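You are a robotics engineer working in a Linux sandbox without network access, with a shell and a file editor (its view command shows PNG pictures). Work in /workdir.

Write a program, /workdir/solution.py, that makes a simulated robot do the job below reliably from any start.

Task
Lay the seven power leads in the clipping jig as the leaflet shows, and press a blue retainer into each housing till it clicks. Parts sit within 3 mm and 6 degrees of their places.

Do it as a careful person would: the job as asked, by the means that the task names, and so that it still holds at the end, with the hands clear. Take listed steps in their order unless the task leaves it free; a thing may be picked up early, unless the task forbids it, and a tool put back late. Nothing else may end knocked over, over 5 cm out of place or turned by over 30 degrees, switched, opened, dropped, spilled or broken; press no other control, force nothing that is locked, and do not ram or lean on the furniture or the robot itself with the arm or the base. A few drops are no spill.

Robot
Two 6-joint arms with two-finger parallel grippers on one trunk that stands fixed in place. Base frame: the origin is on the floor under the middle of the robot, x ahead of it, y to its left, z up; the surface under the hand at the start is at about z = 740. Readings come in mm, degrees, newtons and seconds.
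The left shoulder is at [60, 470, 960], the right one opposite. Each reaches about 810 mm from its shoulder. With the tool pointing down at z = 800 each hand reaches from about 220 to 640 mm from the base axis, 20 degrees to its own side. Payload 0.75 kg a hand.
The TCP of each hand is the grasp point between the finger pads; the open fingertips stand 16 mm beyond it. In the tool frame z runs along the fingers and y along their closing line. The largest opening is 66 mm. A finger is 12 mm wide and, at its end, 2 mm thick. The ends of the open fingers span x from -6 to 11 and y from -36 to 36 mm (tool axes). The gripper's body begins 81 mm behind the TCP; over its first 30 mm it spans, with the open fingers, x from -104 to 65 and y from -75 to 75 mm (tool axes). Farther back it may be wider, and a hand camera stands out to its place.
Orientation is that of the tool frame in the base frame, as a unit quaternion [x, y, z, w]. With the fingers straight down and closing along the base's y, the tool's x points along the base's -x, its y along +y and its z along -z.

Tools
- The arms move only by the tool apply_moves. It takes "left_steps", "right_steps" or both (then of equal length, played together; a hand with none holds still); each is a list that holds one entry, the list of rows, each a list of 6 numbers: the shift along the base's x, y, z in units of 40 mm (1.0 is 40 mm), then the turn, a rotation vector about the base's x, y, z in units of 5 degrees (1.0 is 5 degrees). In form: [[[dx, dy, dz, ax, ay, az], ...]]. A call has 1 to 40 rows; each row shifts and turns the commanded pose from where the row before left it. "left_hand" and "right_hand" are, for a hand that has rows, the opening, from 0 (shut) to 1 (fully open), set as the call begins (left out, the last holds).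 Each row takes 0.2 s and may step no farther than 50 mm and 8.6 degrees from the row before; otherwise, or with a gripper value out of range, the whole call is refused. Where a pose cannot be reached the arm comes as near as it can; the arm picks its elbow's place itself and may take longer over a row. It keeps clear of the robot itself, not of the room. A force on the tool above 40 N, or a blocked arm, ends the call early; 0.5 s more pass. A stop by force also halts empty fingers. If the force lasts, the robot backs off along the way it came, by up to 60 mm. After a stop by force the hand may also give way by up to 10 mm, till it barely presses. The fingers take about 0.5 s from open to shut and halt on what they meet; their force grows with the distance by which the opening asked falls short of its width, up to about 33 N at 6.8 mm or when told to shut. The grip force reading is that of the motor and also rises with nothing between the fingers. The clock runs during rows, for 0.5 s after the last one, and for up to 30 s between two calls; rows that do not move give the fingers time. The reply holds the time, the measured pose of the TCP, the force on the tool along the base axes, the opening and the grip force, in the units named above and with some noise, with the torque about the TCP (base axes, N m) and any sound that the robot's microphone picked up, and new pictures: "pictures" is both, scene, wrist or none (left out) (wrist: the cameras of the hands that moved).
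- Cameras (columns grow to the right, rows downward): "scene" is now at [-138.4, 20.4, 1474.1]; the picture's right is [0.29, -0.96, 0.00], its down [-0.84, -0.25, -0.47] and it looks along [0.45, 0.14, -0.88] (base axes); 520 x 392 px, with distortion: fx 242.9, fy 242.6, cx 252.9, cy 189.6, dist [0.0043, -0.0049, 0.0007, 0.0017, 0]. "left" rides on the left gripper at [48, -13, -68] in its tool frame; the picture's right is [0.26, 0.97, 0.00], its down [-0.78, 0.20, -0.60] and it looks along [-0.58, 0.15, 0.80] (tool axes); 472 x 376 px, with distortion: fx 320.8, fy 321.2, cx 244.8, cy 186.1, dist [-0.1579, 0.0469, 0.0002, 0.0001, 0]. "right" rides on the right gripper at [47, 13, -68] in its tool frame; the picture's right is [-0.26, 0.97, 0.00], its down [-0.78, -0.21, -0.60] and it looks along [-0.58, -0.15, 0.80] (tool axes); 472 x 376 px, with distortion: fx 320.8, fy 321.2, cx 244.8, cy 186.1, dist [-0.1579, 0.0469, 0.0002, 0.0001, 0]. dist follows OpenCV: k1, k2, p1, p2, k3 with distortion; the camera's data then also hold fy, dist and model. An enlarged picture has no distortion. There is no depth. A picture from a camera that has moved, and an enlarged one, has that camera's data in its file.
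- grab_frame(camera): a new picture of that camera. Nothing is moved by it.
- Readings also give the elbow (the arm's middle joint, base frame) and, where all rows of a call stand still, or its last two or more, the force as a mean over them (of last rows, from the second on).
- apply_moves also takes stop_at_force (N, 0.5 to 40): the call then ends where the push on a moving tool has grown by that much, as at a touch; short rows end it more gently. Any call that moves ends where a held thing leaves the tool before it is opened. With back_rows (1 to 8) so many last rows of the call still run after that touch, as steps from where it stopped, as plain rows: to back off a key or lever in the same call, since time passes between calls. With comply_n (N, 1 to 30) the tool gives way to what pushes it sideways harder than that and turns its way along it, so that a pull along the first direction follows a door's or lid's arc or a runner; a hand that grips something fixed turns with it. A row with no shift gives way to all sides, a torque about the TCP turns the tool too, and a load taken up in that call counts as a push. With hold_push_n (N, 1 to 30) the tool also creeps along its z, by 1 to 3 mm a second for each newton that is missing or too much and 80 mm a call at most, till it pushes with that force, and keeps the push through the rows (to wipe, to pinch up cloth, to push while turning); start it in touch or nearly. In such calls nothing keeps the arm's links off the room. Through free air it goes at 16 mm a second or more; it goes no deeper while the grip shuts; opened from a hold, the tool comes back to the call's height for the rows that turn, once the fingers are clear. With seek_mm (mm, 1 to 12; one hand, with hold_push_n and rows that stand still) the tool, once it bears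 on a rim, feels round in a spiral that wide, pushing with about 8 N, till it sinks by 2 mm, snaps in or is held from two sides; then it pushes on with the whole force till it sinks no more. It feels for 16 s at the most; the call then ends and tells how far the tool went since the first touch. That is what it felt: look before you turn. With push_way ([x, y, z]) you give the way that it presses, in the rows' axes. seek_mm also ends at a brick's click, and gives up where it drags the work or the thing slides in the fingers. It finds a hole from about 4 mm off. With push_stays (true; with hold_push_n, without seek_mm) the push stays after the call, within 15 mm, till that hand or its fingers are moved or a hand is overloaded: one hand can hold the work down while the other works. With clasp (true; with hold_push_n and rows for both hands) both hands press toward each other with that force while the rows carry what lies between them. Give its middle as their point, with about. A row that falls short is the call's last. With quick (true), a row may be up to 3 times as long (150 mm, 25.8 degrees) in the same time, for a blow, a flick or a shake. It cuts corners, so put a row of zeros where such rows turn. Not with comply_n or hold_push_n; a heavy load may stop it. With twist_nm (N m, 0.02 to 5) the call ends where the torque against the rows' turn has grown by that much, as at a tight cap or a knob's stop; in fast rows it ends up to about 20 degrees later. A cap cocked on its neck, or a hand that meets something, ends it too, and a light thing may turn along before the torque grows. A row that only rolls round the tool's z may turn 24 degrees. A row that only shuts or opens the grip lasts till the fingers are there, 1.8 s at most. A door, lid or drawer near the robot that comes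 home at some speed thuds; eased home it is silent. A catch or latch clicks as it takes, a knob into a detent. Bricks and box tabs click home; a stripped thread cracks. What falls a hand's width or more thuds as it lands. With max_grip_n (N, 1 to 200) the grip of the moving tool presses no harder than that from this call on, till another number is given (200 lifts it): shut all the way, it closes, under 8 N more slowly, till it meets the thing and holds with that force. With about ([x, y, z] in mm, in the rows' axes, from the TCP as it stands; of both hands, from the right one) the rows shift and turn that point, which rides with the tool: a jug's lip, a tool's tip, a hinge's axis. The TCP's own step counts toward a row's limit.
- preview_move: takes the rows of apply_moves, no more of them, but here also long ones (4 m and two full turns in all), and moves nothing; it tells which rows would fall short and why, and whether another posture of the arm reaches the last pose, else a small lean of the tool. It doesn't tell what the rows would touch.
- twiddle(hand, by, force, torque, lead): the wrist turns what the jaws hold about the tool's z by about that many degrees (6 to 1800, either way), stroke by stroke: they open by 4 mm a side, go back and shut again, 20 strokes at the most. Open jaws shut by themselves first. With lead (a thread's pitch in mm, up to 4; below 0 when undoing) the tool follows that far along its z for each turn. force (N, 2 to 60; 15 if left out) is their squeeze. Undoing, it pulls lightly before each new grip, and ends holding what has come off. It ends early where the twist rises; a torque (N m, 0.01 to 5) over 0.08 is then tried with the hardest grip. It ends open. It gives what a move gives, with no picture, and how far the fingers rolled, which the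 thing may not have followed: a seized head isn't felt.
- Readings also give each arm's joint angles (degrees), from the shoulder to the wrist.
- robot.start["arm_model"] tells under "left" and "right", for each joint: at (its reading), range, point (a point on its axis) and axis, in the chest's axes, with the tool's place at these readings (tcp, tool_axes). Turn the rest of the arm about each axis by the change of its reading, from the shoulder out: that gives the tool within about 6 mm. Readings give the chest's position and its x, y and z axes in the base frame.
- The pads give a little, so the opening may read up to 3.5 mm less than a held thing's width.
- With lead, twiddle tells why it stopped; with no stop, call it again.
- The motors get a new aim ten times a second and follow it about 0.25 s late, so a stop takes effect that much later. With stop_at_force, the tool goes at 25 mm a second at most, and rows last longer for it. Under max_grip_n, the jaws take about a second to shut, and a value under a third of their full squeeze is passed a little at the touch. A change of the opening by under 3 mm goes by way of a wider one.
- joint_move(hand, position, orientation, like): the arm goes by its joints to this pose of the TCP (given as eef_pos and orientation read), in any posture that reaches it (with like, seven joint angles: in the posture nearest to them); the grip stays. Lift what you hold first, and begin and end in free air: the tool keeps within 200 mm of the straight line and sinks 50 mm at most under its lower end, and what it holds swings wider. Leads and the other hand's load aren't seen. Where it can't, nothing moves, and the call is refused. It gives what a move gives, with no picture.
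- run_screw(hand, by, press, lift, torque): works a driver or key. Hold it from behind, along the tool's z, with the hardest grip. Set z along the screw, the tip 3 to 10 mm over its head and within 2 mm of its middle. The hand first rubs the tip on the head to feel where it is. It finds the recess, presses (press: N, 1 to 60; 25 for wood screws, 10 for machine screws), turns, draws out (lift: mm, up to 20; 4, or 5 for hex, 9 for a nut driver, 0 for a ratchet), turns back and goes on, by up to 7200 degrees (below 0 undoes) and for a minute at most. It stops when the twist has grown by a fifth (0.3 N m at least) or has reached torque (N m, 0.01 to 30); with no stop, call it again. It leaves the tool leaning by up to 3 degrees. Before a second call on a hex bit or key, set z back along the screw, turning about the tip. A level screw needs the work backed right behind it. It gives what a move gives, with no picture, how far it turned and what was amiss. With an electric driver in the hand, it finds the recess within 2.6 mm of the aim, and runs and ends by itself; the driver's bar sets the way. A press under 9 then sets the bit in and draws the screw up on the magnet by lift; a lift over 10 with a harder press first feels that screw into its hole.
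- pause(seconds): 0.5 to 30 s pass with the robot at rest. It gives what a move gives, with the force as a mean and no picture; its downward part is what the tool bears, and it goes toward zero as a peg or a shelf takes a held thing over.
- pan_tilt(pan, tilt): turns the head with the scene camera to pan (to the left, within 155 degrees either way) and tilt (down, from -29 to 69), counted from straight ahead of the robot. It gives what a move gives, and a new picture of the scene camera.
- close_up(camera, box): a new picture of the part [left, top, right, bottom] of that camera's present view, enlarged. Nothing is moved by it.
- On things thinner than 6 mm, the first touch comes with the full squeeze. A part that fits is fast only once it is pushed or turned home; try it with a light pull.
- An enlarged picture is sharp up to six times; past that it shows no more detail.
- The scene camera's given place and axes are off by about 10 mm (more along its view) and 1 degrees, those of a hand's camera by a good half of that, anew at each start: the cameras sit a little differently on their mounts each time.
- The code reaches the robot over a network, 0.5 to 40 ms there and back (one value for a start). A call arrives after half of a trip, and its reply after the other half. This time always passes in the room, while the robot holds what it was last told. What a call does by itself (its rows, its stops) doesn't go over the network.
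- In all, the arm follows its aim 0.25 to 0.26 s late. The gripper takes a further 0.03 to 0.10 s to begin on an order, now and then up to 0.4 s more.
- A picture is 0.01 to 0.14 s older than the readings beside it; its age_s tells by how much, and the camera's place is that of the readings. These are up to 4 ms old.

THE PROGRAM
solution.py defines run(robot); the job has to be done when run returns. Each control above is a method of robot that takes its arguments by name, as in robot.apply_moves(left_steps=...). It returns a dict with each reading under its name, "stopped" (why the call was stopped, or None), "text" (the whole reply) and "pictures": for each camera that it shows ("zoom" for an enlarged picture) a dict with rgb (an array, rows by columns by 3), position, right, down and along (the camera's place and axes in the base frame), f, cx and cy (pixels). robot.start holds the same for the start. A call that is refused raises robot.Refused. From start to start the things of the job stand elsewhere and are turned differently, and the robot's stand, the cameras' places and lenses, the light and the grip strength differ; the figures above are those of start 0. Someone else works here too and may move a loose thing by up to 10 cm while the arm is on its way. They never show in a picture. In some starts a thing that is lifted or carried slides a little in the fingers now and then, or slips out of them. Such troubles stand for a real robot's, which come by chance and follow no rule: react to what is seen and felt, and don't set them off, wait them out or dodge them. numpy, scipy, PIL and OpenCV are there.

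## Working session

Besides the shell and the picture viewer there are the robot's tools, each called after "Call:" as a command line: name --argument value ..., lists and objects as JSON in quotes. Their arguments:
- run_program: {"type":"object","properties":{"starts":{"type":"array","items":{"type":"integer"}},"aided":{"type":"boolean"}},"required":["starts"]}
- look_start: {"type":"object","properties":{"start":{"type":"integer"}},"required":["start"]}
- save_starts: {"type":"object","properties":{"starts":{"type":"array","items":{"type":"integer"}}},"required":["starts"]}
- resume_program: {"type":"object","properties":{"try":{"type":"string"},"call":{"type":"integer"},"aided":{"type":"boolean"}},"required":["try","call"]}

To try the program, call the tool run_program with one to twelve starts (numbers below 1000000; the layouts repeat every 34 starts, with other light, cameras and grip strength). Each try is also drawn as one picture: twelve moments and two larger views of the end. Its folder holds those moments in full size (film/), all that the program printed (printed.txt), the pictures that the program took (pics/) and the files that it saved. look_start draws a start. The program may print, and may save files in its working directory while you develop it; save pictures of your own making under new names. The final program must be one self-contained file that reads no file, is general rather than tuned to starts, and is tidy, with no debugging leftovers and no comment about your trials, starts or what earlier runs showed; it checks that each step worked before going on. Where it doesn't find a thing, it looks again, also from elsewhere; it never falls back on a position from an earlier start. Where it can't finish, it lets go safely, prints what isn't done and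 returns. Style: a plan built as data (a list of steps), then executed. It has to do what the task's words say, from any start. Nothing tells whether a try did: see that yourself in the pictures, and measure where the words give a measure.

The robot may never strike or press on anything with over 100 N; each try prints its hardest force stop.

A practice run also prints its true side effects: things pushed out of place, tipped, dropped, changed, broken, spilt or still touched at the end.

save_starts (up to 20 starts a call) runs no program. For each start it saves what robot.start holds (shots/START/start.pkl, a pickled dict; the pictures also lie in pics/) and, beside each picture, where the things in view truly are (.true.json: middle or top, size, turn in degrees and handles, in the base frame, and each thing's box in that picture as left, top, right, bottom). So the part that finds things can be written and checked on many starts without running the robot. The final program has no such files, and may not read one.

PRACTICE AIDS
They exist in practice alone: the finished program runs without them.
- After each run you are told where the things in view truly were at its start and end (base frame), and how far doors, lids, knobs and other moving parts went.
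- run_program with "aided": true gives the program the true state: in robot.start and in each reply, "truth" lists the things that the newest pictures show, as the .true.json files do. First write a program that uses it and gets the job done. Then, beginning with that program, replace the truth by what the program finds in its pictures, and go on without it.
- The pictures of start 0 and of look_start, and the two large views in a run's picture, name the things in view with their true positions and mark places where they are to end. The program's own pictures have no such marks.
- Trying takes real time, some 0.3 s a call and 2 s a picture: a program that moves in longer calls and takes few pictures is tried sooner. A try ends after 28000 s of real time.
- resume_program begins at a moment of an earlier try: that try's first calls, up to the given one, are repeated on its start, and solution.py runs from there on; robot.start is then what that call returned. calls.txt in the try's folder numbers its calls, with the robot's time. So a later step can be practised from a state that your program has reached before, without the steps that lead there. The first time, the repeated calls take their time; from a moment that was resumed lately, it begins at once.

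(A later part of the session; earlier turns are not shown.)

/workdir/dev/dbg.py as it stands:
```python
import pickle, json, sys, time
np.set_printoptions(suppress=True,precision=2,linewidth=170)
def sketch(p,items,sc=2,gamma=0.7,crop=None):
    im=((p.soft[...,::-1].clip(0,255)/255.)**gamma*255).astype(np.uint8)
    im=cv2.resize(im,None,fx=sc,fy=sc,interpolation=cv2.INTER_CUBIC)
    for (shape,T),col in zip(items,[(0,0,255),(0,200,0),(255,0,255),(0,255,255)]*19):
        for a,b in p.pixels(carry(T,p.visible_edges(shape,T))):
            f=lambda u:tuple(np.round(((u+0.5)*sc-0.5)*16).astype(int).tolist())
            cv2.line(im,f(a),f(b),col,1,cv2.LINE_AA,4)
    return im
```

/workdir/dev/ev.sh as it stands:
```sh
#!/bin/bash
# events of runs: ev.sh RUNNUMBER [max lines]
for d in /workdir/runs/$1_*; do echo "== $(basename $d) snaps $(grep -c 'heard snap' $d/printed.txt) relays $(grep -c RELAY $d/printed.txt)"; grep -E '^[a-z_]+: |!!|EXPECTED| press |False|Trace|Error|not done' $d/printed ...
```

Call:
run_program --starts '[58,114,112,108,53,106]'

```text
start 58: the program ran to its end; ended at 387 s after 330 calls; force stops 0; side effects: none; picture: runs/037_start58/film.png
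truly, at the start (base frame, mm): power lead middle [603.0, 333.0, 750.0], turned -101.0 degrees; power lead middle [591.0, 382.0, 750.0], turned -87.0 degrees; power lead middle [548.0, 449.0, 750.0], turned -78.0 degrees; power lead middle [534.0, -37.0, 750.0], turned -75.0 degrees; power lead middle [501.0, -93.0, 750.0], turned -92.0 degrees; power lead middle [642.0, -174.0, 750.0], turned -63.0 degrees; power lead middle [538.0, -146.0, 750.0], turned -93.0 degrees; power lead retainer middle [357.0, 377.0, 754.0], turned -74.0 degrees; power lead retainer middle [366.0, 339.0, 754.0], turned -78.0 degrees; power lead retainer middle [375.0, 299.0, 754.0], turned -74.0 degrees; power lead retainer middle [384.0, 261.0, 754.0], turned -77.0 degrees; power lead retainer middle [392.0, 221.0, 754.0], turned -74.0 degrees; power lead retainer middle [401.0, 183.0, 754.0], turned -75.0 degrees; power lead retainer middle [410.0, 145.0, 754.0], turned -83.0 degrees; retainer rest middle [383.0, 261.0, 745.0], turned -77.0 degrees; pink lead small plug middle [451.0, 514.0, 746.0], turned -90.0 degrees
truly, at the end (base frame, mm): power lead middle [577.0, 185.0, 758.0], turned -91.0 degrees; power lead middle [577.0, 225.0, 758.0], turned -90.0 degrees; power lead middle [577.0, 265.0, 758.0], turned -90.0 degrees; power lead middle [577.0, 145.0, 758.0], turned -90.0 degrees; power lead middle [577.0, 105.0, 758.0], turned -90.0 degrees; power lead middle [577.0, 25.0, 758.0], turned -90.0 degrees; power lead middle [577.0, 65.0, 758.0], turned -90.0 degrees; power lead retainer middle [357.0, 377.0, 754.0], turned -74.0 degrees; power lead retainer middle [366.0, 339.0, 754.0], turned -78.0 degrees; power lead retainer middle [375.0, 299.0, 754.0], turned -74.0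 degrees; power lead retainer middle [384.0, 261.0, 754.0], turned -77.0 degrees; power lead retainer middle [392.0, 221.0, 754.0], turned -74.0 degrees; power lead retainer middle [401.0, 183.0, 754.0], turned -75.0 degrees; power lead retainer middle [410.0, 145.0, 754.0], turned -83.0 degrees; pink test lead middle [398.0, 532.0, 743.0]; pink lead small plug middle [451.0, 514.0, 746.0], turned -90.0 degrees
=================================================================================================================================================================================================================================================================================================================================================================================================================================================================================================================================================================================================================================================================================================================================================================================================================================================================================================================================================================================================================================================================================================================================================================================================================================================================================================================================================================================================================================================================================================================================================================================================================================================================================================================================================================================================================================================================================================================================================================================================================================================================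=======================================================================================================================================================================================================================================================================================================================================================================================================================================================================================
 387.3 END [1, 1, 1, 1, 1, 1, 1] calls 330

start 114: the program ran to its end; ended at 295 s after 252 calls; force stops 0; side effects: none; picture: runs/037_start114/film.png
truly, at the start (base frame, mm): power lead middle [516.0, 185.0, 750.0], turned -101.0 degrees; power lead middle [510.0, 239.0, 750.0], turned -102.0 degrees; power lead middle [585.0, 296.0, 750.0], turned -117.0 degrees; power lead middle [619.0, -201.0, 750.0], turned -104.0 degrees; power lead middle [521.0, -218.0, 750.0], turned -78.0 degrees; power lead middle [479.0, -286.0, 750.0], turned -95.0 degrees; power lead middle [407.0, -331.0, 750.0], turned -89.0 degrees; power lead retainer middle [290.0, 223.0, 754.0], turned -80.0 degrees; power lead retainer middle [294.0, 184.0, 754.0], turned -85.0 degrees; power lead retainer middle [298.0, 144.0, 754.0], turned -81.0 degrees; power lead retainer middle [302.0, 104.0, 754.0], turned -84.0 degrees; power lead retainer middle [307.0, 64.0, 754.0], turned -81.0 degrees; power lead retainer middle [311.0, 24.0, 754.0], turned -82.0 degrees; power lead retainer middle [315.0, -14.0, 754.0], turned -90.0 degrees; retainer rest middle [302.0, 104.0, 745.0], turned -84.0 degrees; pink lead small plug middle [401.0, 364.0, 746.0], turned -90.0 degrees
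truly, at the end (base frame, mm): power lead middle [527.0, 35.0, 758.0], turned -90.0 degrees; power lead middle [527.0, 75.0, 758.0], turned -90.0 degrees; power lead middle [527.0, 115.0, 758.0], turned -90.0 degrees; power lead middle [527.0, -45.0, 758.0], turned -90.0 degrees; power lead middle [527.0, -85.0, 758.0], turned -91.0 degrees; power lead middle [527.0, -125.0, 758.0], turned -90.0 degrees; power lead middle [527.0, -5.0, 758.0], turned -90.0 degrees; power lead retainer middle [290.0, 223.0, 754.0], turned -80.0 degrees; power lead retainer middle [294.0, 184.0, 754.0], turned -85.0 degrees; power lead retainer middle [298.0, 144.0, 754.0], turned -81.0 degrees; power lead retainer middle [302.0, 104.0, 754.0], turned -84.0 degrees; power lead retainer middle [311.0, 24.0, 754.0], turned -82.0 degrees; power lead retainer middle [315.0, -14.0, 754.0], turned -90.0 degrees; orange test lead middle [348.0, 461.0, 743.0]; green test lead middle [348.0, 540.0, 743.0]; orange lead small plug middle [401.0, 443.0, 746.0], turned -90.0 degrees
===============================================================================================================================================================================================================================================================================================================================================================================================================================================================================================================================================================================================================================================================================================================================================================================================================================================================================================================================================================================================================================================================================================================================================================================================================================================================================================================================================================================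=========================================================================================================================================================================================================================================================================================================================================================================================================================================================================================================================================================================================================================================================================================================================================================================================================================================================================================================================================================================================================================================================================================================================================================================
 295.3 END [1, 1, 1, 1, 1, 1, 1] calls 252

start 112: the program ran to its end; ended at 324 s after 281 calls; force stops 0; side effects: none; picture: runs/037_start112/film.png
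truly, at the start (base frame, mm): power lead middle [531.0, 235.0, 750.0], turned -81.0 degrees; power lead middle [630.0, 282.0, 750.0], turned -77.0 degrees; power lead middle [536.0, 349.0, 750.0], turned -100.0 degrees; power lead middle [606.0, -141.0, 750.0], turned -73.0 degrees; power lead middle [480.0, -210.0, 750.0], turned -65.0 degrees; power lead middle [634.0, -214.0, 750.0], turned -81.0 degrees; power lead middle [551.0, -276.0, 750.0], turned -89.0 degrees; power lead retainer middle [367.0, 208.0, 754.0], turned -85.0 degrees; power lead retainer middle [368.0, 169.0, 754.0], turned -89.0 degrees; power lead retainer middle [370.0, 128.0, 754.0], turned -85.0 degrees; power lead retainer middle [371.0, 89.0, 754.0], turned -88.0 degrees; power lead retainer middle [372.0, 49.0, 754.0], turned -85.0 degrees; power lead retainer middle [374.0, 9.0, 754.0], turned -86.0 degrees; power lead retainer middle [375.0, -30.0, 754.0], turned -94.0 degrees; retainer rest middle [370.0, 89.0, 745.0], turned -88.0 degrees; pink test lead middle [398.0, 432.0, 743.0]
truly, at the end (base frame, mm): power lead middle [577.0, 85.0, 758.0], turned -91.0 degrees; power lead middle [576.0, 125.0, 758.0], turned -90.0 degrees; power lead middle [577.0, 165.0, 758.0], turned -90.0 degrees; power lead middle [576.0, 45.0, 759.0], turned -90.0 degrees; power lead middle [576.0, 5.0, 758.0], turned -90.0 degrees; power lead middle [577.0, -75.0, 758.0], turned -90.0 degrees; power lead middle [577.0, -35.0, 758.0], turned -90.0 degrees; power lead retainer middle [367.0, 208.0, 754.0], turned -85.0 degrees; power lead retainer middle [368.0, 169.0, 754.0], turned -89.0 degrees; power lead retainer middle [370.0, 128.0, 754.0], turned -85.0 degrees; power lead retainer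 middle [371.0, 89.0, 754.0], turned -88.0 degrees; power lead retainer middle [372.0, 49.0, 754.0], turned -85.0 degrees; power lead retainer middle [374.0, 9.0, 754.0], turned -86.0 degrees; power lead retainer middle [375.0, -30.0, 754.0], turned -94.0 degrees; orange test lead middle [398.0, 511.0, 743.0]; pink test lead middle [398.0, 432.0, 743.0]
============================================================================================================================================================================================================================================================================================================================================================================================================================================================================================================================================================================================================================================================================================================================================================================================================================================================================================================================================================================================================================================================================================================================================================================================================================================================================================================================================================================================================================================================================================================================================================================================================================================================================================================================================================================================================================================================================================================================================================================================================================================================================================================================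============================================================================================================================================================================================================================================================================================================================================================================================================================
 323.9 END [1, 1, 1, 1, 1, 1, 1] calls 281

start 108: the program ran to its end; ended at 310 s after 266 calls; force stops 0; side effects: none; picture: runs/037_start108/film.png
truly, at the start (base frame, mm): power lead middle [545.0, 207.0, 750.0], turned -92.0 degrees; power lead middle [381.0, 318.0, 750.0], turned -110.0 degrees; power lead middle [571.0, 335.0, 750.0], turned -114.0 degrees; power lead middle [500.0, -122.0, 750.0], turned -68.0 degrees; power lead middle [450.0, -199.0, 750.0], turned -77.0 degrees; power lead middle [588.0, -196.0, 750.0], turned -75.0 degrees; power lead middle [461.0, -274.0, 750.0], turned -89.0 degrees; power lead retainer middle [331.0, 90.0, 754.0], turned -95.0 degrees; power lead retainer middle [325.0, 51.0, 754.0], turned -100.0 degrees; power lead retainer middle [319.0, 11.0, 754.0], turned -96.0 degrees; power lead retainer middle [313.0, -28.0, 754.0], turned -99.0 degrees; power lead retainer middle [307.0, -68.0, 754.0], turned -96.0 degrees; power lead retainer middle [301.0, -107.0, 754.0], turned -97.0 degrees; power lead retainer middle [295.0, -145.0, 754.0], turned -105.0 degrees; retainer rest middle [313.0, -28.0, 745.0], turned -99.0 degrees; pink lead small plug middle [401.0, 414.0, 746.0], turned -90.0 degrees
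truly, at the end (base frame, mm): power lead middle [527.0, 85.0, 758.0], turned -90.0 degrees; power lead middle [527.0, 125.0, 758.0], turned -90.0 degrees; power lead middle [527.0, 165.0, 758.0], turned -90.0 degrees; power lead middle [527.0, 45.0, 758.0], turned -90.0 degrees; power lead middle [527.0, 6.0, 758.0], turned -90.0 degrees; power lead middle [527.0, -35.0, 758.0], turned -90.0 degrees; power lead middle [526.0, -75.0, 758.0], turned -90.0 degrees; power lead retainer middle [331.0, 90.0, 754.0], turned -95.0 degrees; power lead retainer middle [325.0, 51.0, 754.0], turned -100.0 degrees; power lead retainer middle [319.0, 11.0, 754.0], turned -96.0 degrees; power lead retainer middle [313.0, -28.0, 754.0], turned -99.0 degrees; power lead retainer middle [307.0, -68.0, 754.0], turned -96.0 degrees; power lead retainer middle [301.0, -107.0, 754.0], turned -97.0 degrees; power lead retainer middle [295.0, -145.0, 754.0], turned -105.0 degrees; orange test lead middle [348.0, 511.0, 743.0]; pink test lead middle [348.0, 432.0, 743.0]
===================================================================================================================================================================================================================================================================================================================================================================================================================================================================================================================================================================================================================================================================================================================================================================================================================================================================================================================================================================================================================================================================================================================================================================================================================================================================================================================================================================================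=====================================================================================================================================================================================================================================================================================================================================================================================================================================================================================================================================================================================================================================================================================================================================================================================================================================================================================================================================================================================================================================================================================================================================================================
 310.5 END [1, 1, 1, 1, 1, 1, 1] calls 266

start 53: the program ran to its end; ended at 279 s after 251 calls; force stops 0; side effects: none; picture: runs/037_start53/film.png
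truly, at the start (base frame, mm): power lead middle [544.0, 271.0, 750.0], turned -60.0 degrees; power lead middle [380.0, 273.0, 750.0], turned -64.0 degrees; power lead middle [435.0, 357.0, 750.0], turned -53.0 degrees; power lead middle [564.0, -124.0, 750.0], turned -79.0 degrees; power lead middle [416.0, -124.0, 750.0], turned -75.0 degrees; power lead middle [617.0, -225.0, 750.0], turned -93.0 degrees; power lead middle [370.0, -240.0, 750.0], turned -90.0 degrees; power lead retainer middle [291.0, 117.0, 754.0], turned -100.0 degrees; power lead retainer middle [282.0, 79.0, 754.0], turned -105.0 degrees; power lead retainer middle [272.0, 39.0, 754.0], turned -101.0 degrees; power lead retainer middle [263.0, 1.0, 754.0], turned -104.0 degrees; power lead retainer middle [253.0, -39.0, 754.0], turned -101.0 degrees; power lead retainer middle [244.0, -77.0, 754.0], turned -102.0 degrees; power lead retainer middle [235.0, -115.0, 754.0], turned -110.0 degrees; retainer rest middle [263.0, 1.0, 745.0], turned -104.0 degrees; pink lead small plug middle [351.0, 414.0, 746.0], turned -90.0 degrees
truly, at the end (base frame, mm): power lead middle [477.0, 85.0, 758.0], turned -90.0 degrees; power lead middle [477.0, 125.0, 758.0], turned -90.0 degrees; power lead middle [477.0, 165.0, 758.0], turned -91.0 degrees; power lead middle [477.0, 5.0, 758.0], turned -90.0 degrees; power lead middle [477.0, 45.0, 758.0], turned -90.0 degrees; power lead middle [477.0, -35.0, 758.0], turned -90.0 degrees; power lead middle [477.0, -75.0, 758.0], turned -90.0 degrees; power lead retainer middle [291.0, 117.0, 754.0], turned -100.0 degrees; power lead retainer middle [282.0, 79.0, 754.0], turned -105.0 degrees; power lead retainer middle [272.0, 39.0, 754.0], turned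 -101.0 degrees; power lead retainer middle [263.0, 1.0, 754.0], turned -104.0 degrees; power lead retainer middle [253.0, -39.0, 754.0], turned -101.0 degrees; power lead retainer middle [244.0, -77.0, 754.0], turned -102.0 degrees; power lead retainer middle [235.0, -115.0, 754.0], turned -110.0 degrees; orange lead small plug middle [351.0, 493.0, 746.0], turned -90.0 degrees; orange test lead middle [298.0, 511.0, 743.0]
===================================================================================================================================================================================================================================================================================================================================================================================================================================================================================================================================================================================================================================================================================================================================================================================================================================================================================================================================================================================================================================================================================================================================================================================================================================================================================================================================================================================================================================================================================================================================================================================================================================================================================================================================================================================================================================================================================================================================================================================================================================================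=====================================================================================================================================================================================================================================================================================================================================================================================================================================================================================================
 278.9 END [1, 1, 1, 1, 1, 1, 1] calls 251

start 106: the program ran to its end; ended at 345 s after 289 calls; force stops 0; side effects: none; picture: runs/037_start106/film.png
truly, at the start (base frame, mm): power lead middle [602.0, 354.0, 750.0], turned -71.0 degrees; power lead middle [492.0, 364.0, 750.0], turned -73.0 degrees; power lead middle [628.0, 455.0, 750.0], turned -101.0 degrees; power lead middle [521.0, -32.0, 750.0], turned -89.0 degrees; power lead middle [411.0, -93.0, 750.0], turned -108.0 degrees; power lead middle [647.0, -72.0, 750.0], turned -95.0 degrees; power lead middle [413.0, -163.0, 750.0], turned -69.0 degrees; power lead retainer middle [346.0, 221.0, 754.0], turned -96.0 degrees; power lead retainer middle [339.0, 182.0, 754.0], turned -101.0 degrees; power lead retainer middle [332.0, 142.0, 754.0], turned -97.0 degrees; power lead retainer middle [326.0, 103.0, 754.0], turned -100.0 degrees; power lead retainer middle [319.0, 63.0, 754.0], turned -97.0 degrees; power lead retainer middle [312.0, 24.0, 754.0], turned -98.0 degrees; power lead retainer middle [305.0, -14.0, 754.0], turned -106.0 degrees; retainer rest middle [325.0, 103.0, 745.0], turned -100.0 degrees; pink lead small plug middle [401.0, 514.0, 746.0], turned -90.0 degrees
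truly, at the end (base frame, mm): power lead middle [527.0, 185.0, 758.0], turned -90.0 degrees; power lead middle [527.0, 225.0, 758.0], turned -90.0 degrees; power lead middle [527.0, 265.0, 758.0], turned -90.0 degrees; power lead middle [527.0, 145.0, 758.0], turned -90.0 degrees; power lead middle [527.0, 65.0, 758.0], turned -90.0 degrees; power lead middle [527.0, 105.0, 758.0], turned -90.0 degrees; power lead middle [527.0, 25.0, 758.0], turned -91.0 degrees; power lead retainer middle [346.0, 221.0, 754.0], turned -96.0 degrees; power lead retainer middle [339.0, 182.0, 754.0], turned -101.0 degrees; power lead retainer middle [332.0, 142.0, 754.0], turned -97.0 degrees; power lead retainer middle [326.0, 103.0, 754.0], turned -100.0 degrees; power lead retainer middle [319.0, 63.0, 754.0], turned -97.0 degrees; power lead retainer middle [312.0, 24.0, 754.0], turned -98.0 degrees; power lead retainer middle [305.0, -14.0, 754.0], turned -106.0 degrees; pink test lead middle [348.0, 532.0, 743.0]; pink lead small plug middle [401.0, 514.0, 746.0], turned -90.0 degrees
=======================================================================================================================================================================================================================================================================================================================================================================================================================================================================================================================================================================================================================================================================================================================================================================================================================================================================================================================================================================================================================================================================================================================================================================================================================================================================================================================================================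=================================================================================================================================================================================================================================================================================================================================================================================================================================================================================================================================================================================================================================================================================================================================================================================================================================================================================================================================================================================================================================================================================================================================================================================================
 345.4 END [1, 1, 1, 1, 1, 1, 1] calls 289
```

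```bash
cd /workdir/dev; ./ev.sh 037 10 | grep -v 'not done'; python3 t_lower.py 037; grep -h nudge ../runs/037_start112/printed.txt | sed -n '19,54p' | cut -c1-110
```

```text
== 037_start106 snaps 0 relays 2
== 037_start108 snaps 0 relays 1
== 037_start112 snaps 0 relays 1
== 037_start114 snaps 0 relays 0
== 037_start53 snaps 0 relays 0
== 037_start58 snaps 0 relays 4
037 [((1, False), 40), ((2, False), 2)] at the rails: mean [-1.9  0.1] sd [0.8 0.6] max [3.1 1.3]
    start112 l 566 0 [-0.1  0.2  2.1]/6 [ 0.6 -0.1  0.3]/6 
    start112 r 574 0 [-1.2  2.3 17.2]/1 [0.4 0.3 0.4]/6 
 165.1   nudge [-0.2 -0.3 -0.8] F [-11. -11.   2.] held [ -40.3 -120.3   11.7   -0.     0.     0. ]
 166.0   nudge [-0.  -0.2  0.9] F [-12. -10.   1.] held [ -39.2 -120.2    9.9    0.     0.    -0.1]
 167.0   nudge [-0.1  0.5 -0.2] F [-12. -10.   3.] held [ -38.3 -119.5    5.8    0.1    0.1   -0.1]
 167.9   nudge [ 0.  -0.6  0.4] F [-11. -10.   4.] held [ -37.3 -120.6    3.4    0.     0.2   -0.3]
 168.8   nudge [-0.  -0.3  0.1] F [-11.  -8.   2.] held [ -36.5 -120.2    0.1   -0.     0.2   -0.3]
 169.8   nudge [0.7 0.5 1. ] F [-15. -13.   6.] held [ -35.7 -119.5    0.     0.     0.1   -0.1]
 223.4   nudge [-1.9  1.4 -0.8] F [ 1. -1.  1.] held [-41.8   1.5  11.7   0.5  -0.8   0.1]
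 224.3   nudge [-0.3 -0.6  1.2] F [ 1. -2.  3.] held [-38.9  -0.6   9.9  -0.3  -2.   -0.1]
 225.3   nudge [-1.6 -0.3  0.3] F [ 1. -1.  3.] held [-39.2  -0.4   6.   -0.3  -2.   -0.1]
 226.2   nudge [-0.8 -0.2  0.7] F [ 0. -0.  3.] held [-37.4  -0.2   3.4   0.   -2.8  -0.4]
 227.1   nudge [-0.8  0.2  2.4] F [-3.  2.  5.] held [-36.3   0.3   2.1  -0.   -3.4  -0.5]
 228.0   nudge [-0.8  0.2  3.4] F [-2.  3.  7.] held [-36.3   0.2   2.1  -0.1  -3.4  -0.4]
 232.9   nudge [0.  0.3 0.2] F [-8. 10.  3.] held [-39.7   0.3  12.7   0.1   0.1   0.2]
 233.8   nudge [-0.7 -0.8  0.5] F [-9. 11.  3.] held [-39.4  -0.9   9.5   0.    0.3   0.2]
 234.7   nudge [ 1.1 -0.4  1.2] F [-3.  3.  3.] held [-36.8  -0.4   7.3  -0.2   0.4  -0.1]
 235.7   nudge [ 1.3 -0.2  2.2] F [-0. -0.  3.] held [-35.6  -0.3   5.2  -0.5   0.2  -0.2]
 236.6   nudge [ 0.2 -0.1  0.4] F [-0. -0.  3.] held [-35.9  -0.2   0.4  -0.4   0.1  -0.2]
 237.6   nudge [ 0.4 -0.1  1.3] F [-8.  8.  7.] held [-35.6  -0.1   0.3  -0.2  -0.   -0.3]
 269.8   nudge [2.6 2.2 4.7] F [0. 2. 2.] held [-37.4 -77.7  17.2   0.8  -0.7   0.5]
 274.5   nudge [0.  0.7 1.2] F [-10. -12.   3.] held [-39.7 -79.3  13.7  -0.   -0.1  -0.1]
 275.6   nudge [0.4 0.  1.4] F [-5. -5.  4.] held [-38.2 -79.9  10.4   0.2  -0.1  -0.2]
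 276.6   nudge [-1.1 -0.2 -1.4] F [-10.  -9.   5.] held [-38.9 -80.2   4.6   0.    0.   -0.1]
 277.5   nudge [-0.1 -0.3 -0.2] F [ -9. -10.   4.] held [-36.9 -80.3   2.7   0.1  -0.1  -0.2]
 278.4   nudge [-0.  -0.2  0.5] F [ -9. -10.   4.] held [-36.1 -80.3   0.5  -0.2   0.3   0.4]
 279.4   nudge [0.3 0.5 1.4] F [-14. -14.   7.] held [-35.8 -79.7   0.4  -0.4   0.3   0.2]
 309.7   nudge [ 0.1 -0.2 -0.4] F [ -9. -11.   3.] held [-40.1 -40.5  13.7   9.    0.3   3.1]
 310.6   nudge [-0.1  1.   0.8] F [ -9. -11.   4.] held [-39.2 -39.2  11.5   9.    0.2   3.2]
 311.6   nudge [ 0.7 -0.  -0.7] F [ -9. -11.   3.] held [-37.5 -40.2   6.9   9.1   0.3   2.9]
 312.5   nudge [0.2 0.1 0.1] F [ -9. -11.   4.] held [-37.1 -40.1   4.7   8.8   0.2   2.9]
 313.4   nudge [0.3 0.1 1.3] F [-10. -12.   6.] held [-36.  -40.2   3.    8.8   0.2   2.8]
 314.4   nudge [0.4 0.1 2.1] F [-8. -9.  5.] held [-36.  -40.1   2.8   9.    0.4   2.7]
```

```bash
cd /workdir; ls; ls dev dev/src; cat dev/build.sh; wc -l dev/src/*.py
```

```text
dev
pics
runs
shots
solution.py
start0
dev:
build.sh
calfing.py
calshape.py
calshape2.py
dbg.py
e1.py
e2.py
ed.py
ev.sh
final_v1.py
hooks.py
kin.py
lagfit.py
lagplot.py
layouts.py
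lib0.py
mont.py
plot.py
rec.py
replay.py
shapes.py
src
src_v1
src_v10_creep
src_v2
src_v3
src_v4
src_v5
src_v6
src_v7
src_v8_tumble
src_v9
stiff.py
t_blue.py
t_blue2.py
t_burnt.py
t_cal.py
t_cal2.py
t_exam.py
t_fing.py
t_first.py
t_lower.py
t_moved.py
t_pic.py
t_plan.py
t_reach.py
t_scene.py
t_score.py
t_seat.py
t_short.py
t_sides.py
t_slide.py
t_spot.py
t_survey.py
t_top.py
t_white.py
t_wrist.py
top.py
vis.py
x_drop.py
x_leads.py
x_lean.py
x_short.py
x_slip.py
x_tumble.py

dev/src:
1_geometry.py
2_pictures.py
3_finding.py
4_arm.py
5_ways.py
6_job.py
#!/bin/bash
cd /workdir/dev
if [ "$1" = final ]; then cat src/*.py > ../solution.py; else cat src/*.py dbg.py hooks.py $1 > ../solution.py; fi
python3 -c "
import ast;ast.parse(open('/workdir/solution.py').read())"
  189 dev/src/1_geometry.py
  160 dev/src/2_pictures.py
  202 dev/src/3_finding.py
  393 dev/src/4_arm.py
  105 dev/src/5_ways.py
  520 dev/src/6_job.py
 1569 total
```

```bash
cd /workdir; dev/build.sh; cat dev/src/1_geometry.py dev/src/2_pictures.py
```

```text
"""Lays seven power leads in the clipping jig and presses a retainer into each housing.

Lengths are in millimetres, angles in degrees, poses are 4 x 4 matrices. Places are kept in
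the jig's frame: its origin lies on the plate, at the foot of the stop bar, in the middle
nest; x points away from the robot and z up.
"""
from contextlib import suppress
from dataclasses import dataclass
from itertools import cycle, product

import cv2
import numpy as np
from scipy.optimize import linear_sum_assignment, nnls
from scipy.spatial import ConvexHull
from scipy.spatial.transform import Rotation


class Setback(Exception):
    """A step went wrong in a way that a fresh attempt may cure."""


# ---------------------------------------------------------------- rigid motions

def frame(rotation=np.eye(3), place=(0, 0, 0)):
    pose = np.eye(4)
    pose[:3, :3], pose[:3, 3] = rotation, place
    return pose


def shift(x=0, y=0, z=0):
    return frame(place=(x, y, z))


def turn(axis, angle):
    i, j = {"x": (1, 2), "y": (2, 0), "z": (0, 1)}[axis]
    cos, sin = np.cos(np.radians(angle)), np.sin(np.radians(angle))
    pose = np.eye(4)
    pose[i, i], pose[i, j], pose[j, i], pose[j, j] = cos, -sin, sin, cos
    return pose


def inverse(pose):
    return frame(pose[:3, :3].T, -pose[:3, :3].T @ pose[:3, 3])


def carry(pose, points):
    return np.asarray(points, float) @ pose[:3, :3].T + pose[:3, 3]


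def motion(change):
    """The pose for a shift and a rotation vector."""
    return frame(Rotation.from_rotvec(change[3:], degrees=True).as_matrix(), change[:3])


def difference(start, end):
    """The shift and the rotation vector that lead from start to end, in the axes of start."""
    pose = inverse(start) @ end
    return np.r_[pose[:3, 3], Rotation.from_matrix(pose[:3, :3]).as_rotvec(degrees=True)]


def heading(pose):
    return np.degrees(np.arctan2(pose[1, 0], pose[0, 0]))


def distance(first, second):
    return np.linalg.norm(first[:3, 3] - second[:3, 3])


def slopes(function, at):
    """The Jacobian of a vector function."""
    middle = function(at)
    return np.stack([(function(at + step) - middle) / 0.01 for step in np.eye(len(at)) * 0.01], 1)


def spread(*deviations):
    """The covariance of independent errors."""
    return np.diag(np.square(np.array(deviations, float)))


# ---------------------------------------------------------------- shapes

class Shape:
    """A union of convex parts, with its sharp edges cut into short pieces."""

    def __init__(self, parts, piece=3.0):
        self.parts = [np.asarray(part, float) for part in parts]
        faces = [np.unique(ConvexHull(part).equations.round(6) + 0.0, axis=0) for part in self.parts]
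        most = max(map(len, faces))
        self.faces = np.array([np.resize(planes, (most, 4)) for planes in faces])
        self.corners = np.vstack(self.parts)
        self.middle = (self.corners.min(0) + self.corners.max(0)) / 2
        edges = []
        for part, planes in zip(self.parts, faces):
            on = np.abs(part @ planes[:, :3].T + planes[:, 3]) < 1e-3
            for i, j in zip(*np.triu_indices(len(part), 1)):
                length = np.linalg.norm(part[i] - part[j])
                if (on[i] & on[j]).sum() >= 2 and length > 1.4:
                    count = max(1, round(length / (piece if length < 100 else 3 * piece)))
                    edges += pieces(part[i], part[j], count, 0.4 / length, 1 - 0.4 / length)
        self.edges = self.sharp(np.array(edges))

    def sharp(self, edges):
        """Drops the edges that are doubled, buried or lie within a flat face."""
        middles, along = edges.mean(1), edges[:, 1] - edges[:, 0]
        first = np.cross(along, (0.31, 0.52, 0.79))
        first, second = (v / np.linalg.norm(v, axis=1)[:, None] for v in (first, np.cross(along, first)))
        filled = sum(self.contains(middles + 0.03 * (np.cos(a) * first + np.sin(a) * second))
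                     for a in np.arange(72) * np.pi / 36)
        single = np.isin(np.arange(len(edges)), np.unique(middles.round(2), axis=0, return_index=True)[1])
        return edges[single & (np.abs(filled - 36) > 2) & (filled < 70)]

    def contains(self, points, margin=0.0):
        return (self.faces[..., :3] @ points.T + self.faces[..., 3:] < margin).all(1).any(0)

    def hides(self, points, eye, margin=-0.02):
        outside = self.faces[..., :3] @ points.T + self.faces[..., 3:] - margin
        rate = self.faces[..., :3] @ (eye - points).T
        crossing = -outside / np.where(rate == 0, 1e-9, rate)
        enters = np.where(rate < 0, crossing, 0).max(1).clip(0)
        leaves = np.where(rate >= 0, crossing, 1).min(1).clip(None, 1)
        return (leaves > enters).any(0)


def pieces(start, end, count, first, last):
    points = start + np.linspace(first, last, count + 1)[:, None] * (end - start)
    return list(zip(points[:-1], points[1:]))


def block(x, y, z):
    return np.array(list(product(x, y, z)), float)


def jig_shape():
    parts = [block((0, 7.3), (-136.9, 136.9), (0, 14.5)), block(PLATE_X, PLATE_Y, (TABLE, 0))]
    rail = ((11.35, 0), (16, 0), (16, 7.33), (13.15, 7.33), (11.35, 4.83))
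    hook = ((-37, 0), (-41, 0), (-41, 4.3), (-38.6, 4.3), (-37, 2.22))
    for nest, side in product(NESTS, (-1, 1)):
        middle = nest * NEST_PITCH
        parts.append([(x, middle + side * y, z) for x in (-37, 0) for y, z in rail])
        parts.append([(x, middle + side * y, z) for y in (8.6, 16) for x, z in hook])
    return Shape(parts)


def housing_shape():
    """The origin is the middle of the rear face's lower edge; x points to the nose."""
    return Shape([block((0, 13.2), (-11, 11), (0, 5.7)), block((0, 13.2), (-11, 11), (14.9, 16.75)),
                  block((0, 13.2), (-11, -8.5), (5.7, 14.9)), block((0, 13.2), (8.5, 11), (5.7, 14.9)),
                  block((13.2, 35.7), (-10, 10), (0, 16.75)), block((6.8, 11.55), (-4.75, 4.75), (16.75, 20.2)),
                  block((11.55, 32), (-3.2, 3.2), (16.75, 18.8))])


def retainer_shape():
    """The origin lies under the middle of the body's front face; x points along the prongs."""
    prongs = [np.vstack([block((0, 10.9), (a, b), (-0.1, 8.1)), block((PRONGS[0],), (a + 1.1, b - 1.1), (1.8, 6.2))])
              for a, b in ((-8, -4.5), (-1.5, 1.5), (4.5, 8))]
    return Shape([block((HEEL[0], 0), (-10, 10), (0.05, 7.95))] + prongs, piece=2.5)


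def finger_shape(side):
    """One finger in the tool's axes, with its pad at y = 0; its edges are those of its outline."""
    corners = np.array([(4.84, 0, 16), (-4.84, 0, 16), (4.84, 1.46, 16), (-4.84, 1.46, 16), (-30.6, 7, -56),
                        (-30.6, 33, -56), (19.4, 33, -56), (30.6, 7, -56)]) * (1, side, 1) - (0, 0.26 * side, 0)
    shape = Shape([corners], piece=30)
    shape.edges = np.array(pieces(corners[0], corners[1], 4, 0.1, 0.9) + pieces(corners[1], corners[4], 9, 0.025, 0.5)
                           + pieces(corners[2], corners[6], 7, 0.025, 0.375))
    return shape


NESTS, NEST_PITCH = range(-3, 4), 40
PLATE_X, PLATE_Y = (-169.7, 8), (-140.3, 140.3)
TABLE, REST = -8.0, 2.0             # heights of the table and of the retainers' rest
TABLE_IN_BASE = 740
PRONGS, HEEL = np.array([12.6, 0, 4]), np.array([-8.5, 0, 4])       # the middles of a retainer's two ends
RETAINER_TOP = block((-7, -4, -1), (-6, 0, 6), (7,))
JIG, HOUSING, RETAINER = jig_shape(), housing_shape(), retainer_shape()
FINGERS = {side: finger_shape(side) for side in (-1, 1)}
TIP, TIP_HALF_WIDTH = 16, 4.84      # the fingertips' place along the tool's z, and their extent along its x
FULL_OPENING = 66
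SEATED = shift(z=6.3)               # a retainer that is home, in its housing's frame


def nest_pose(nest):
    return shift(-36.2, nest * NEST_PITCH)


def ground(x, y):
    on_plate = PLATE_X[0] < x < PLATE_X[1] and PLATE_Y[0] < y < PLATE_Y[1]
    return 0.0 if on_plate else TABLE


# ---------------------------------------------------------------- fitting shapes to pictures

class Picture:
    """A camera's picture. `pose` is the camera's pose in the jig's frame, once that is known."""

    def __init__(self, data):
        self.soft = cv2.GaussianBlur(data["rgb"].astype(np.float32), (0, 0), 0.7)
        self.size = np.array(self.soft.shape[1::-1])
        self.focal = np.array([data["f"], data.get("fy", data["f"])])
        self.centre = np.array([data["cx"], data["cy"]])
        self.distortion = data.get("dist", (0, 0, 0, 0, 0))
        axes = Rotation.from_matrix(np.array([data["right"], data["down"], data["along"]]).T)
        self.pose = frame(axes.as_matrix(), data["position"])
        self.screens = []           # (shape, pose in the camera's frame) of what stands in the line of sight
        self.grain = 1              # the factor for all tolerances in pixels

    def pixels(self, points):
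        depth = np.maximum(points[..., 2], 1e-3)
        x, y = points[..., 0] / depth, points[..., 1] / depth
        k1, k2, p1, p2, k3 = self.distortion
        r2 = np.minimum(x * x + y * y, 3)
        gain = 1 + r2 * (k1 + r2 * (k2 + r2 * k3))
        bent = [x * gain + 2 * p1 * x * y + p2 * (r2 + 2 * x * x), y * gain + p1 * (r2 + 2 * y * y) + 2 * p2 * x * y]
        return np.stack(bent, -1) * self.focal + self.centre

    def holds(self, pixels, margin=3):
        return ((pixels > margin) & (pixels < self.size - 1 - margin)).all(-1)

    def shows(self, points, screens):
        """Which points, given in the camera's frame, are in the picture and behind none of the screens."""
        seen = self.holds(self.pixels(points)) & (points[:, 2] > 10)
        for shape, pose in screens:
            back = inverse(pose)
            seen[seen] = ~shape.hides(carry(back, points[seen]), back[:3, 3], 0.6)
        return seen

    def colours(self, pixels):
        return cv2.remap(self.soft, pixels.astype(np.float32), None, cv2.INTER_LINEAR, borderMode=cv2.BORDER_REPLICATE)

    def is_blue(self, points):
        """Whether most of the points are; shade or glare may spoil the colour of some."""
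        red, green, blue = self.colours(self.pixels(points[None]))[0].T
        return np.mean((blue > 1.18 * green) & (blue > 1.35 * red)) > 0.5

    def tints(self, points):
        """How much bluer than red the picture is at rows of points; the median of each row."""
        red, _, blue = self.colours(self.pixels(points)).transpose(2, 0, 1)
        return np.median((blue - red) / (blue + red + 30), 1)

    def visible_edges(self, shape, pose):
        screens = [(other, at) for other, at in self.screens if other is not shape or distance(at, pose) > 12]
        ends = self.pixels(carry(pose, shape.edges))
        edges = shape.edges[np.linalg.norm(ends[:, 1] - ends[:, 0], axis=1) > 1.5]
        for end in (0, 1):
            edges = edges[self.shows(carry(pose, edges[:, end]), screens)]
            edges = edges[~shape.hides(edges[:, end], inverse(pose)[:3, 3])]
        return edges

    def match(self, ends, reach):
        """For edges given in pixels: their normals, the way to the best contrast in reach, and its weight."""
        along = ends[:, 1] - ends[:, 0]
        normals = along[:, ::-1] * (-1, 1) / np.linalg.norm(along, axis=1)[:, None]
        offsets = np.arange(-reach - 1, reach + 1.01, 0.5)
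        points = (ends[:, 0, None, None] + np.linspace(0.05, 0.95, 7)[:, None, None] * along[:, None, None]
                  + offsets[:, None] * normals[:, None, None])
        colours = self.colours(points.reshape(-1, len(offsets), 2)).reshape(len(ends), 7, -1, 3).mean(1)
        contrast = np.linalg.norm(colours[:, 2:] - colours[:, :-2], axis=2) / (colours.mean((1, 2))[:, None] + 30)
        before, here, after, offsets = contrast[:, :-2], contrast[:, 1:-1], contrast[:, 2:], offsets[2:-2]
        weights = np.where((here >= before) & (here > after) & (here > 0.012), here / (here + 0.05), 0)
        best = np.arange(len(ends)), (weights * np.exp(-(offsets / reach) ** 2)).argmax(1)
        bend = np.minimum(before[best] - 2 * here[best] + after[best], -1e-9)
        ways = offsets[best[1]] + 0.25 * (before[best] - after[best]) / bend
        return normals, np.where(weights[best] > 0, ways, 0), weights[best]

    def direction_maps(self, blur):
        """For twelve directions, how much edge of that direction lies near each pixel."""
        image = cv2.GaussianBlur(self.soft, (0, 0), 0.6 + blur / 8)
        gx, gy = cv2.Sobel(image, cv2.CV_32F, 1, 0) / 8, cv2.Sobel(image, cv2.CV_32F, 0, 1) / 8
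        xx, xy, yy = (gx * gx).sum(2), (gx * gy).sum(2), (gy * gy).sum(2)
        contrast = np.sqrt(xx + yy) / (cv2.GaussianBlur(image.mean(2), (0, 0), 6) + 30)
        strength, direction = contrast / (contrast + 0.03), 0.5 * np.arctan2(2 * xy, xx - yy)
        maps = [strength * np.square(np.square(np.square(np.cos(direction - k * np.pi / 12)))) for k in range(12)]
        return np.array([cv2.GaussianBlur(cv2.dilate(m, disc(blur)), (0, 0), blur / 2) for m in maps])


def disc(diameter):
    return cv2.getStructuringElement(cv2.MORPH_ELLIPSE, (diameter | 1, diameter | 1))


def search(picture, shape, prior, doubt, blurs):
    """The pose near the prior, in the camera's frame, at which the shape's edges best meet the picture's."""
    edges = picture.visible_edges(shape, prior)
    if len(edges) < 6:
        return prior
    edges = edges[np.linspace(0, len(edges) - 1, min(len(edges), 160)).astype(int)]
    along = np.diff(picture.pixels(carry(prior, edges)), axis=1)[:, 0]
    directions = np.rint(np.arctan2(along[:, 0], -along[:, 1]) * 12 / np.pi).astype(int) % 12
    random, count = np.random.default_rng(0), 2500
    scale = np.linalg.cholesky(doubt).T
    swarm = np.vstack([np.zeros(6), random.normal(size=(2 * count, 6))])
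    for blur in blurs:
        maps = picture.direction_maps(round(blur * picture.grain))
        blank = maps.mean()
        for _ in range(3):
            changes = swarm @ scale
            rotations = prior[:3, :3] @ Rotation.from_rotvec(changes[:, 3:], degrees=True).as_matrix()
            points = edges.mean(1) @ rotations.transpose(0, 2, 1) + carry(prior, changes[:, :3])[:, None]
            pixels = np.rint(picture.pixels(points.astype(np.float32))).astype(int)
            inside = picture.holds(pixels, 0)
            pixels *= inside[..., None]
            scores = np.where(inside, maps[directions, pixels[..., 1], pixels[..., 0]], blank).mean(1)
            elite = swarm[np.argsort(0.002 * np.square(swarm).sum(1) - scores)[:count // 50]]
            a, b, c = elite[random.integers(len(elite), size=(3, count))]
            swarm = np.vstack([elite, a + random.uniform(0, 0.8, (count, 1)) * (b - c)
                               + random.normal(size=(count, 6)) * 0.01 * blur])
    return prior @ motion(swarm[0] @ scale)


@dataclass
class Fit:
    pose: np.ndarray        # in the camera's frame
    change: np.ndarray      # from the prior to that pose
    doubt: np.ndarray       # its covariance
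    support: float = 0.0    # the share of the visible edges that the picture bears out
    edges: int = 0
    surprise: float = 0.0   # the square of the change, in standard deviations

    def holds(self, least):
        return self.support >= least and self.edges >= 15

    @property
    def merit(self):
        """The support, less what chance may add to it where the edges are few or the pose is far-fetched."""
        return self.support - self.edges ** -0.5 - 0.01 * self.surprise if self.holds(0) else 0.0


def fit(picture, shape, prior, doubt, blurs=(), reaches=(5, 3, 2, 2), start=None):
    """Fits a shape to the picture's edges; prior and doubt tell where it is expected in the camera's frame."""
    around = (prior, doubt) if start is None else (start, doubt / 4)
    pose = search(picture, shape, *around, blurs) if blurs else prior
    certainty = np.linalg.inv(doubt)
    for reach in np.rint(np.array(reaches) * picture.grain):
        edges = picture.visible_edges(shape, pose)
        if len(edges) < 6:
            return Fit(prior, np.zeros(6), doubt)
        normals, ways, weights = picture.match(picture.pixels(carry(pose, edges)), reach)
        jacobian = slopes(lambda c: (picture.pixels(carry(pose @ motion(c), edges.mean(1))) * normals).sum(1),
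                          np.zeros(6))
        pull, step = certainty @ difference(prior, pose), np.zeros(6)
        for share in (0.8, 0.55, 0.4, 0.3, 0.28, 0.28):
            trust = weights / (1 + np.square((ways - jacobian @ step) / max(0.6, share * reach))) ** 2
            covariance = np.linalg.inv(jacobian.T @ (jacobian * trust[:, None]) + certainty)
            step = covariance @ (jacobian.T @ (trust * ways) - pull)
        pose = pose @ motion(step)
    borne_out = (weights > 0) & (np.abs(ways - jacobian @ step) < 1.2 * picture.grain)
    in_glare = picture.colours(picture.pixels(carry(pose, edges))).min((1, 2)) > 240
    support = np.average(borne_out, weights=np.where(in_glare & ~borne_out, 0.25, 1))
    change = difference(prior, pose)
    return Fit(pose, change, covariance, support, len(edges), change @ certainty @ change)
```

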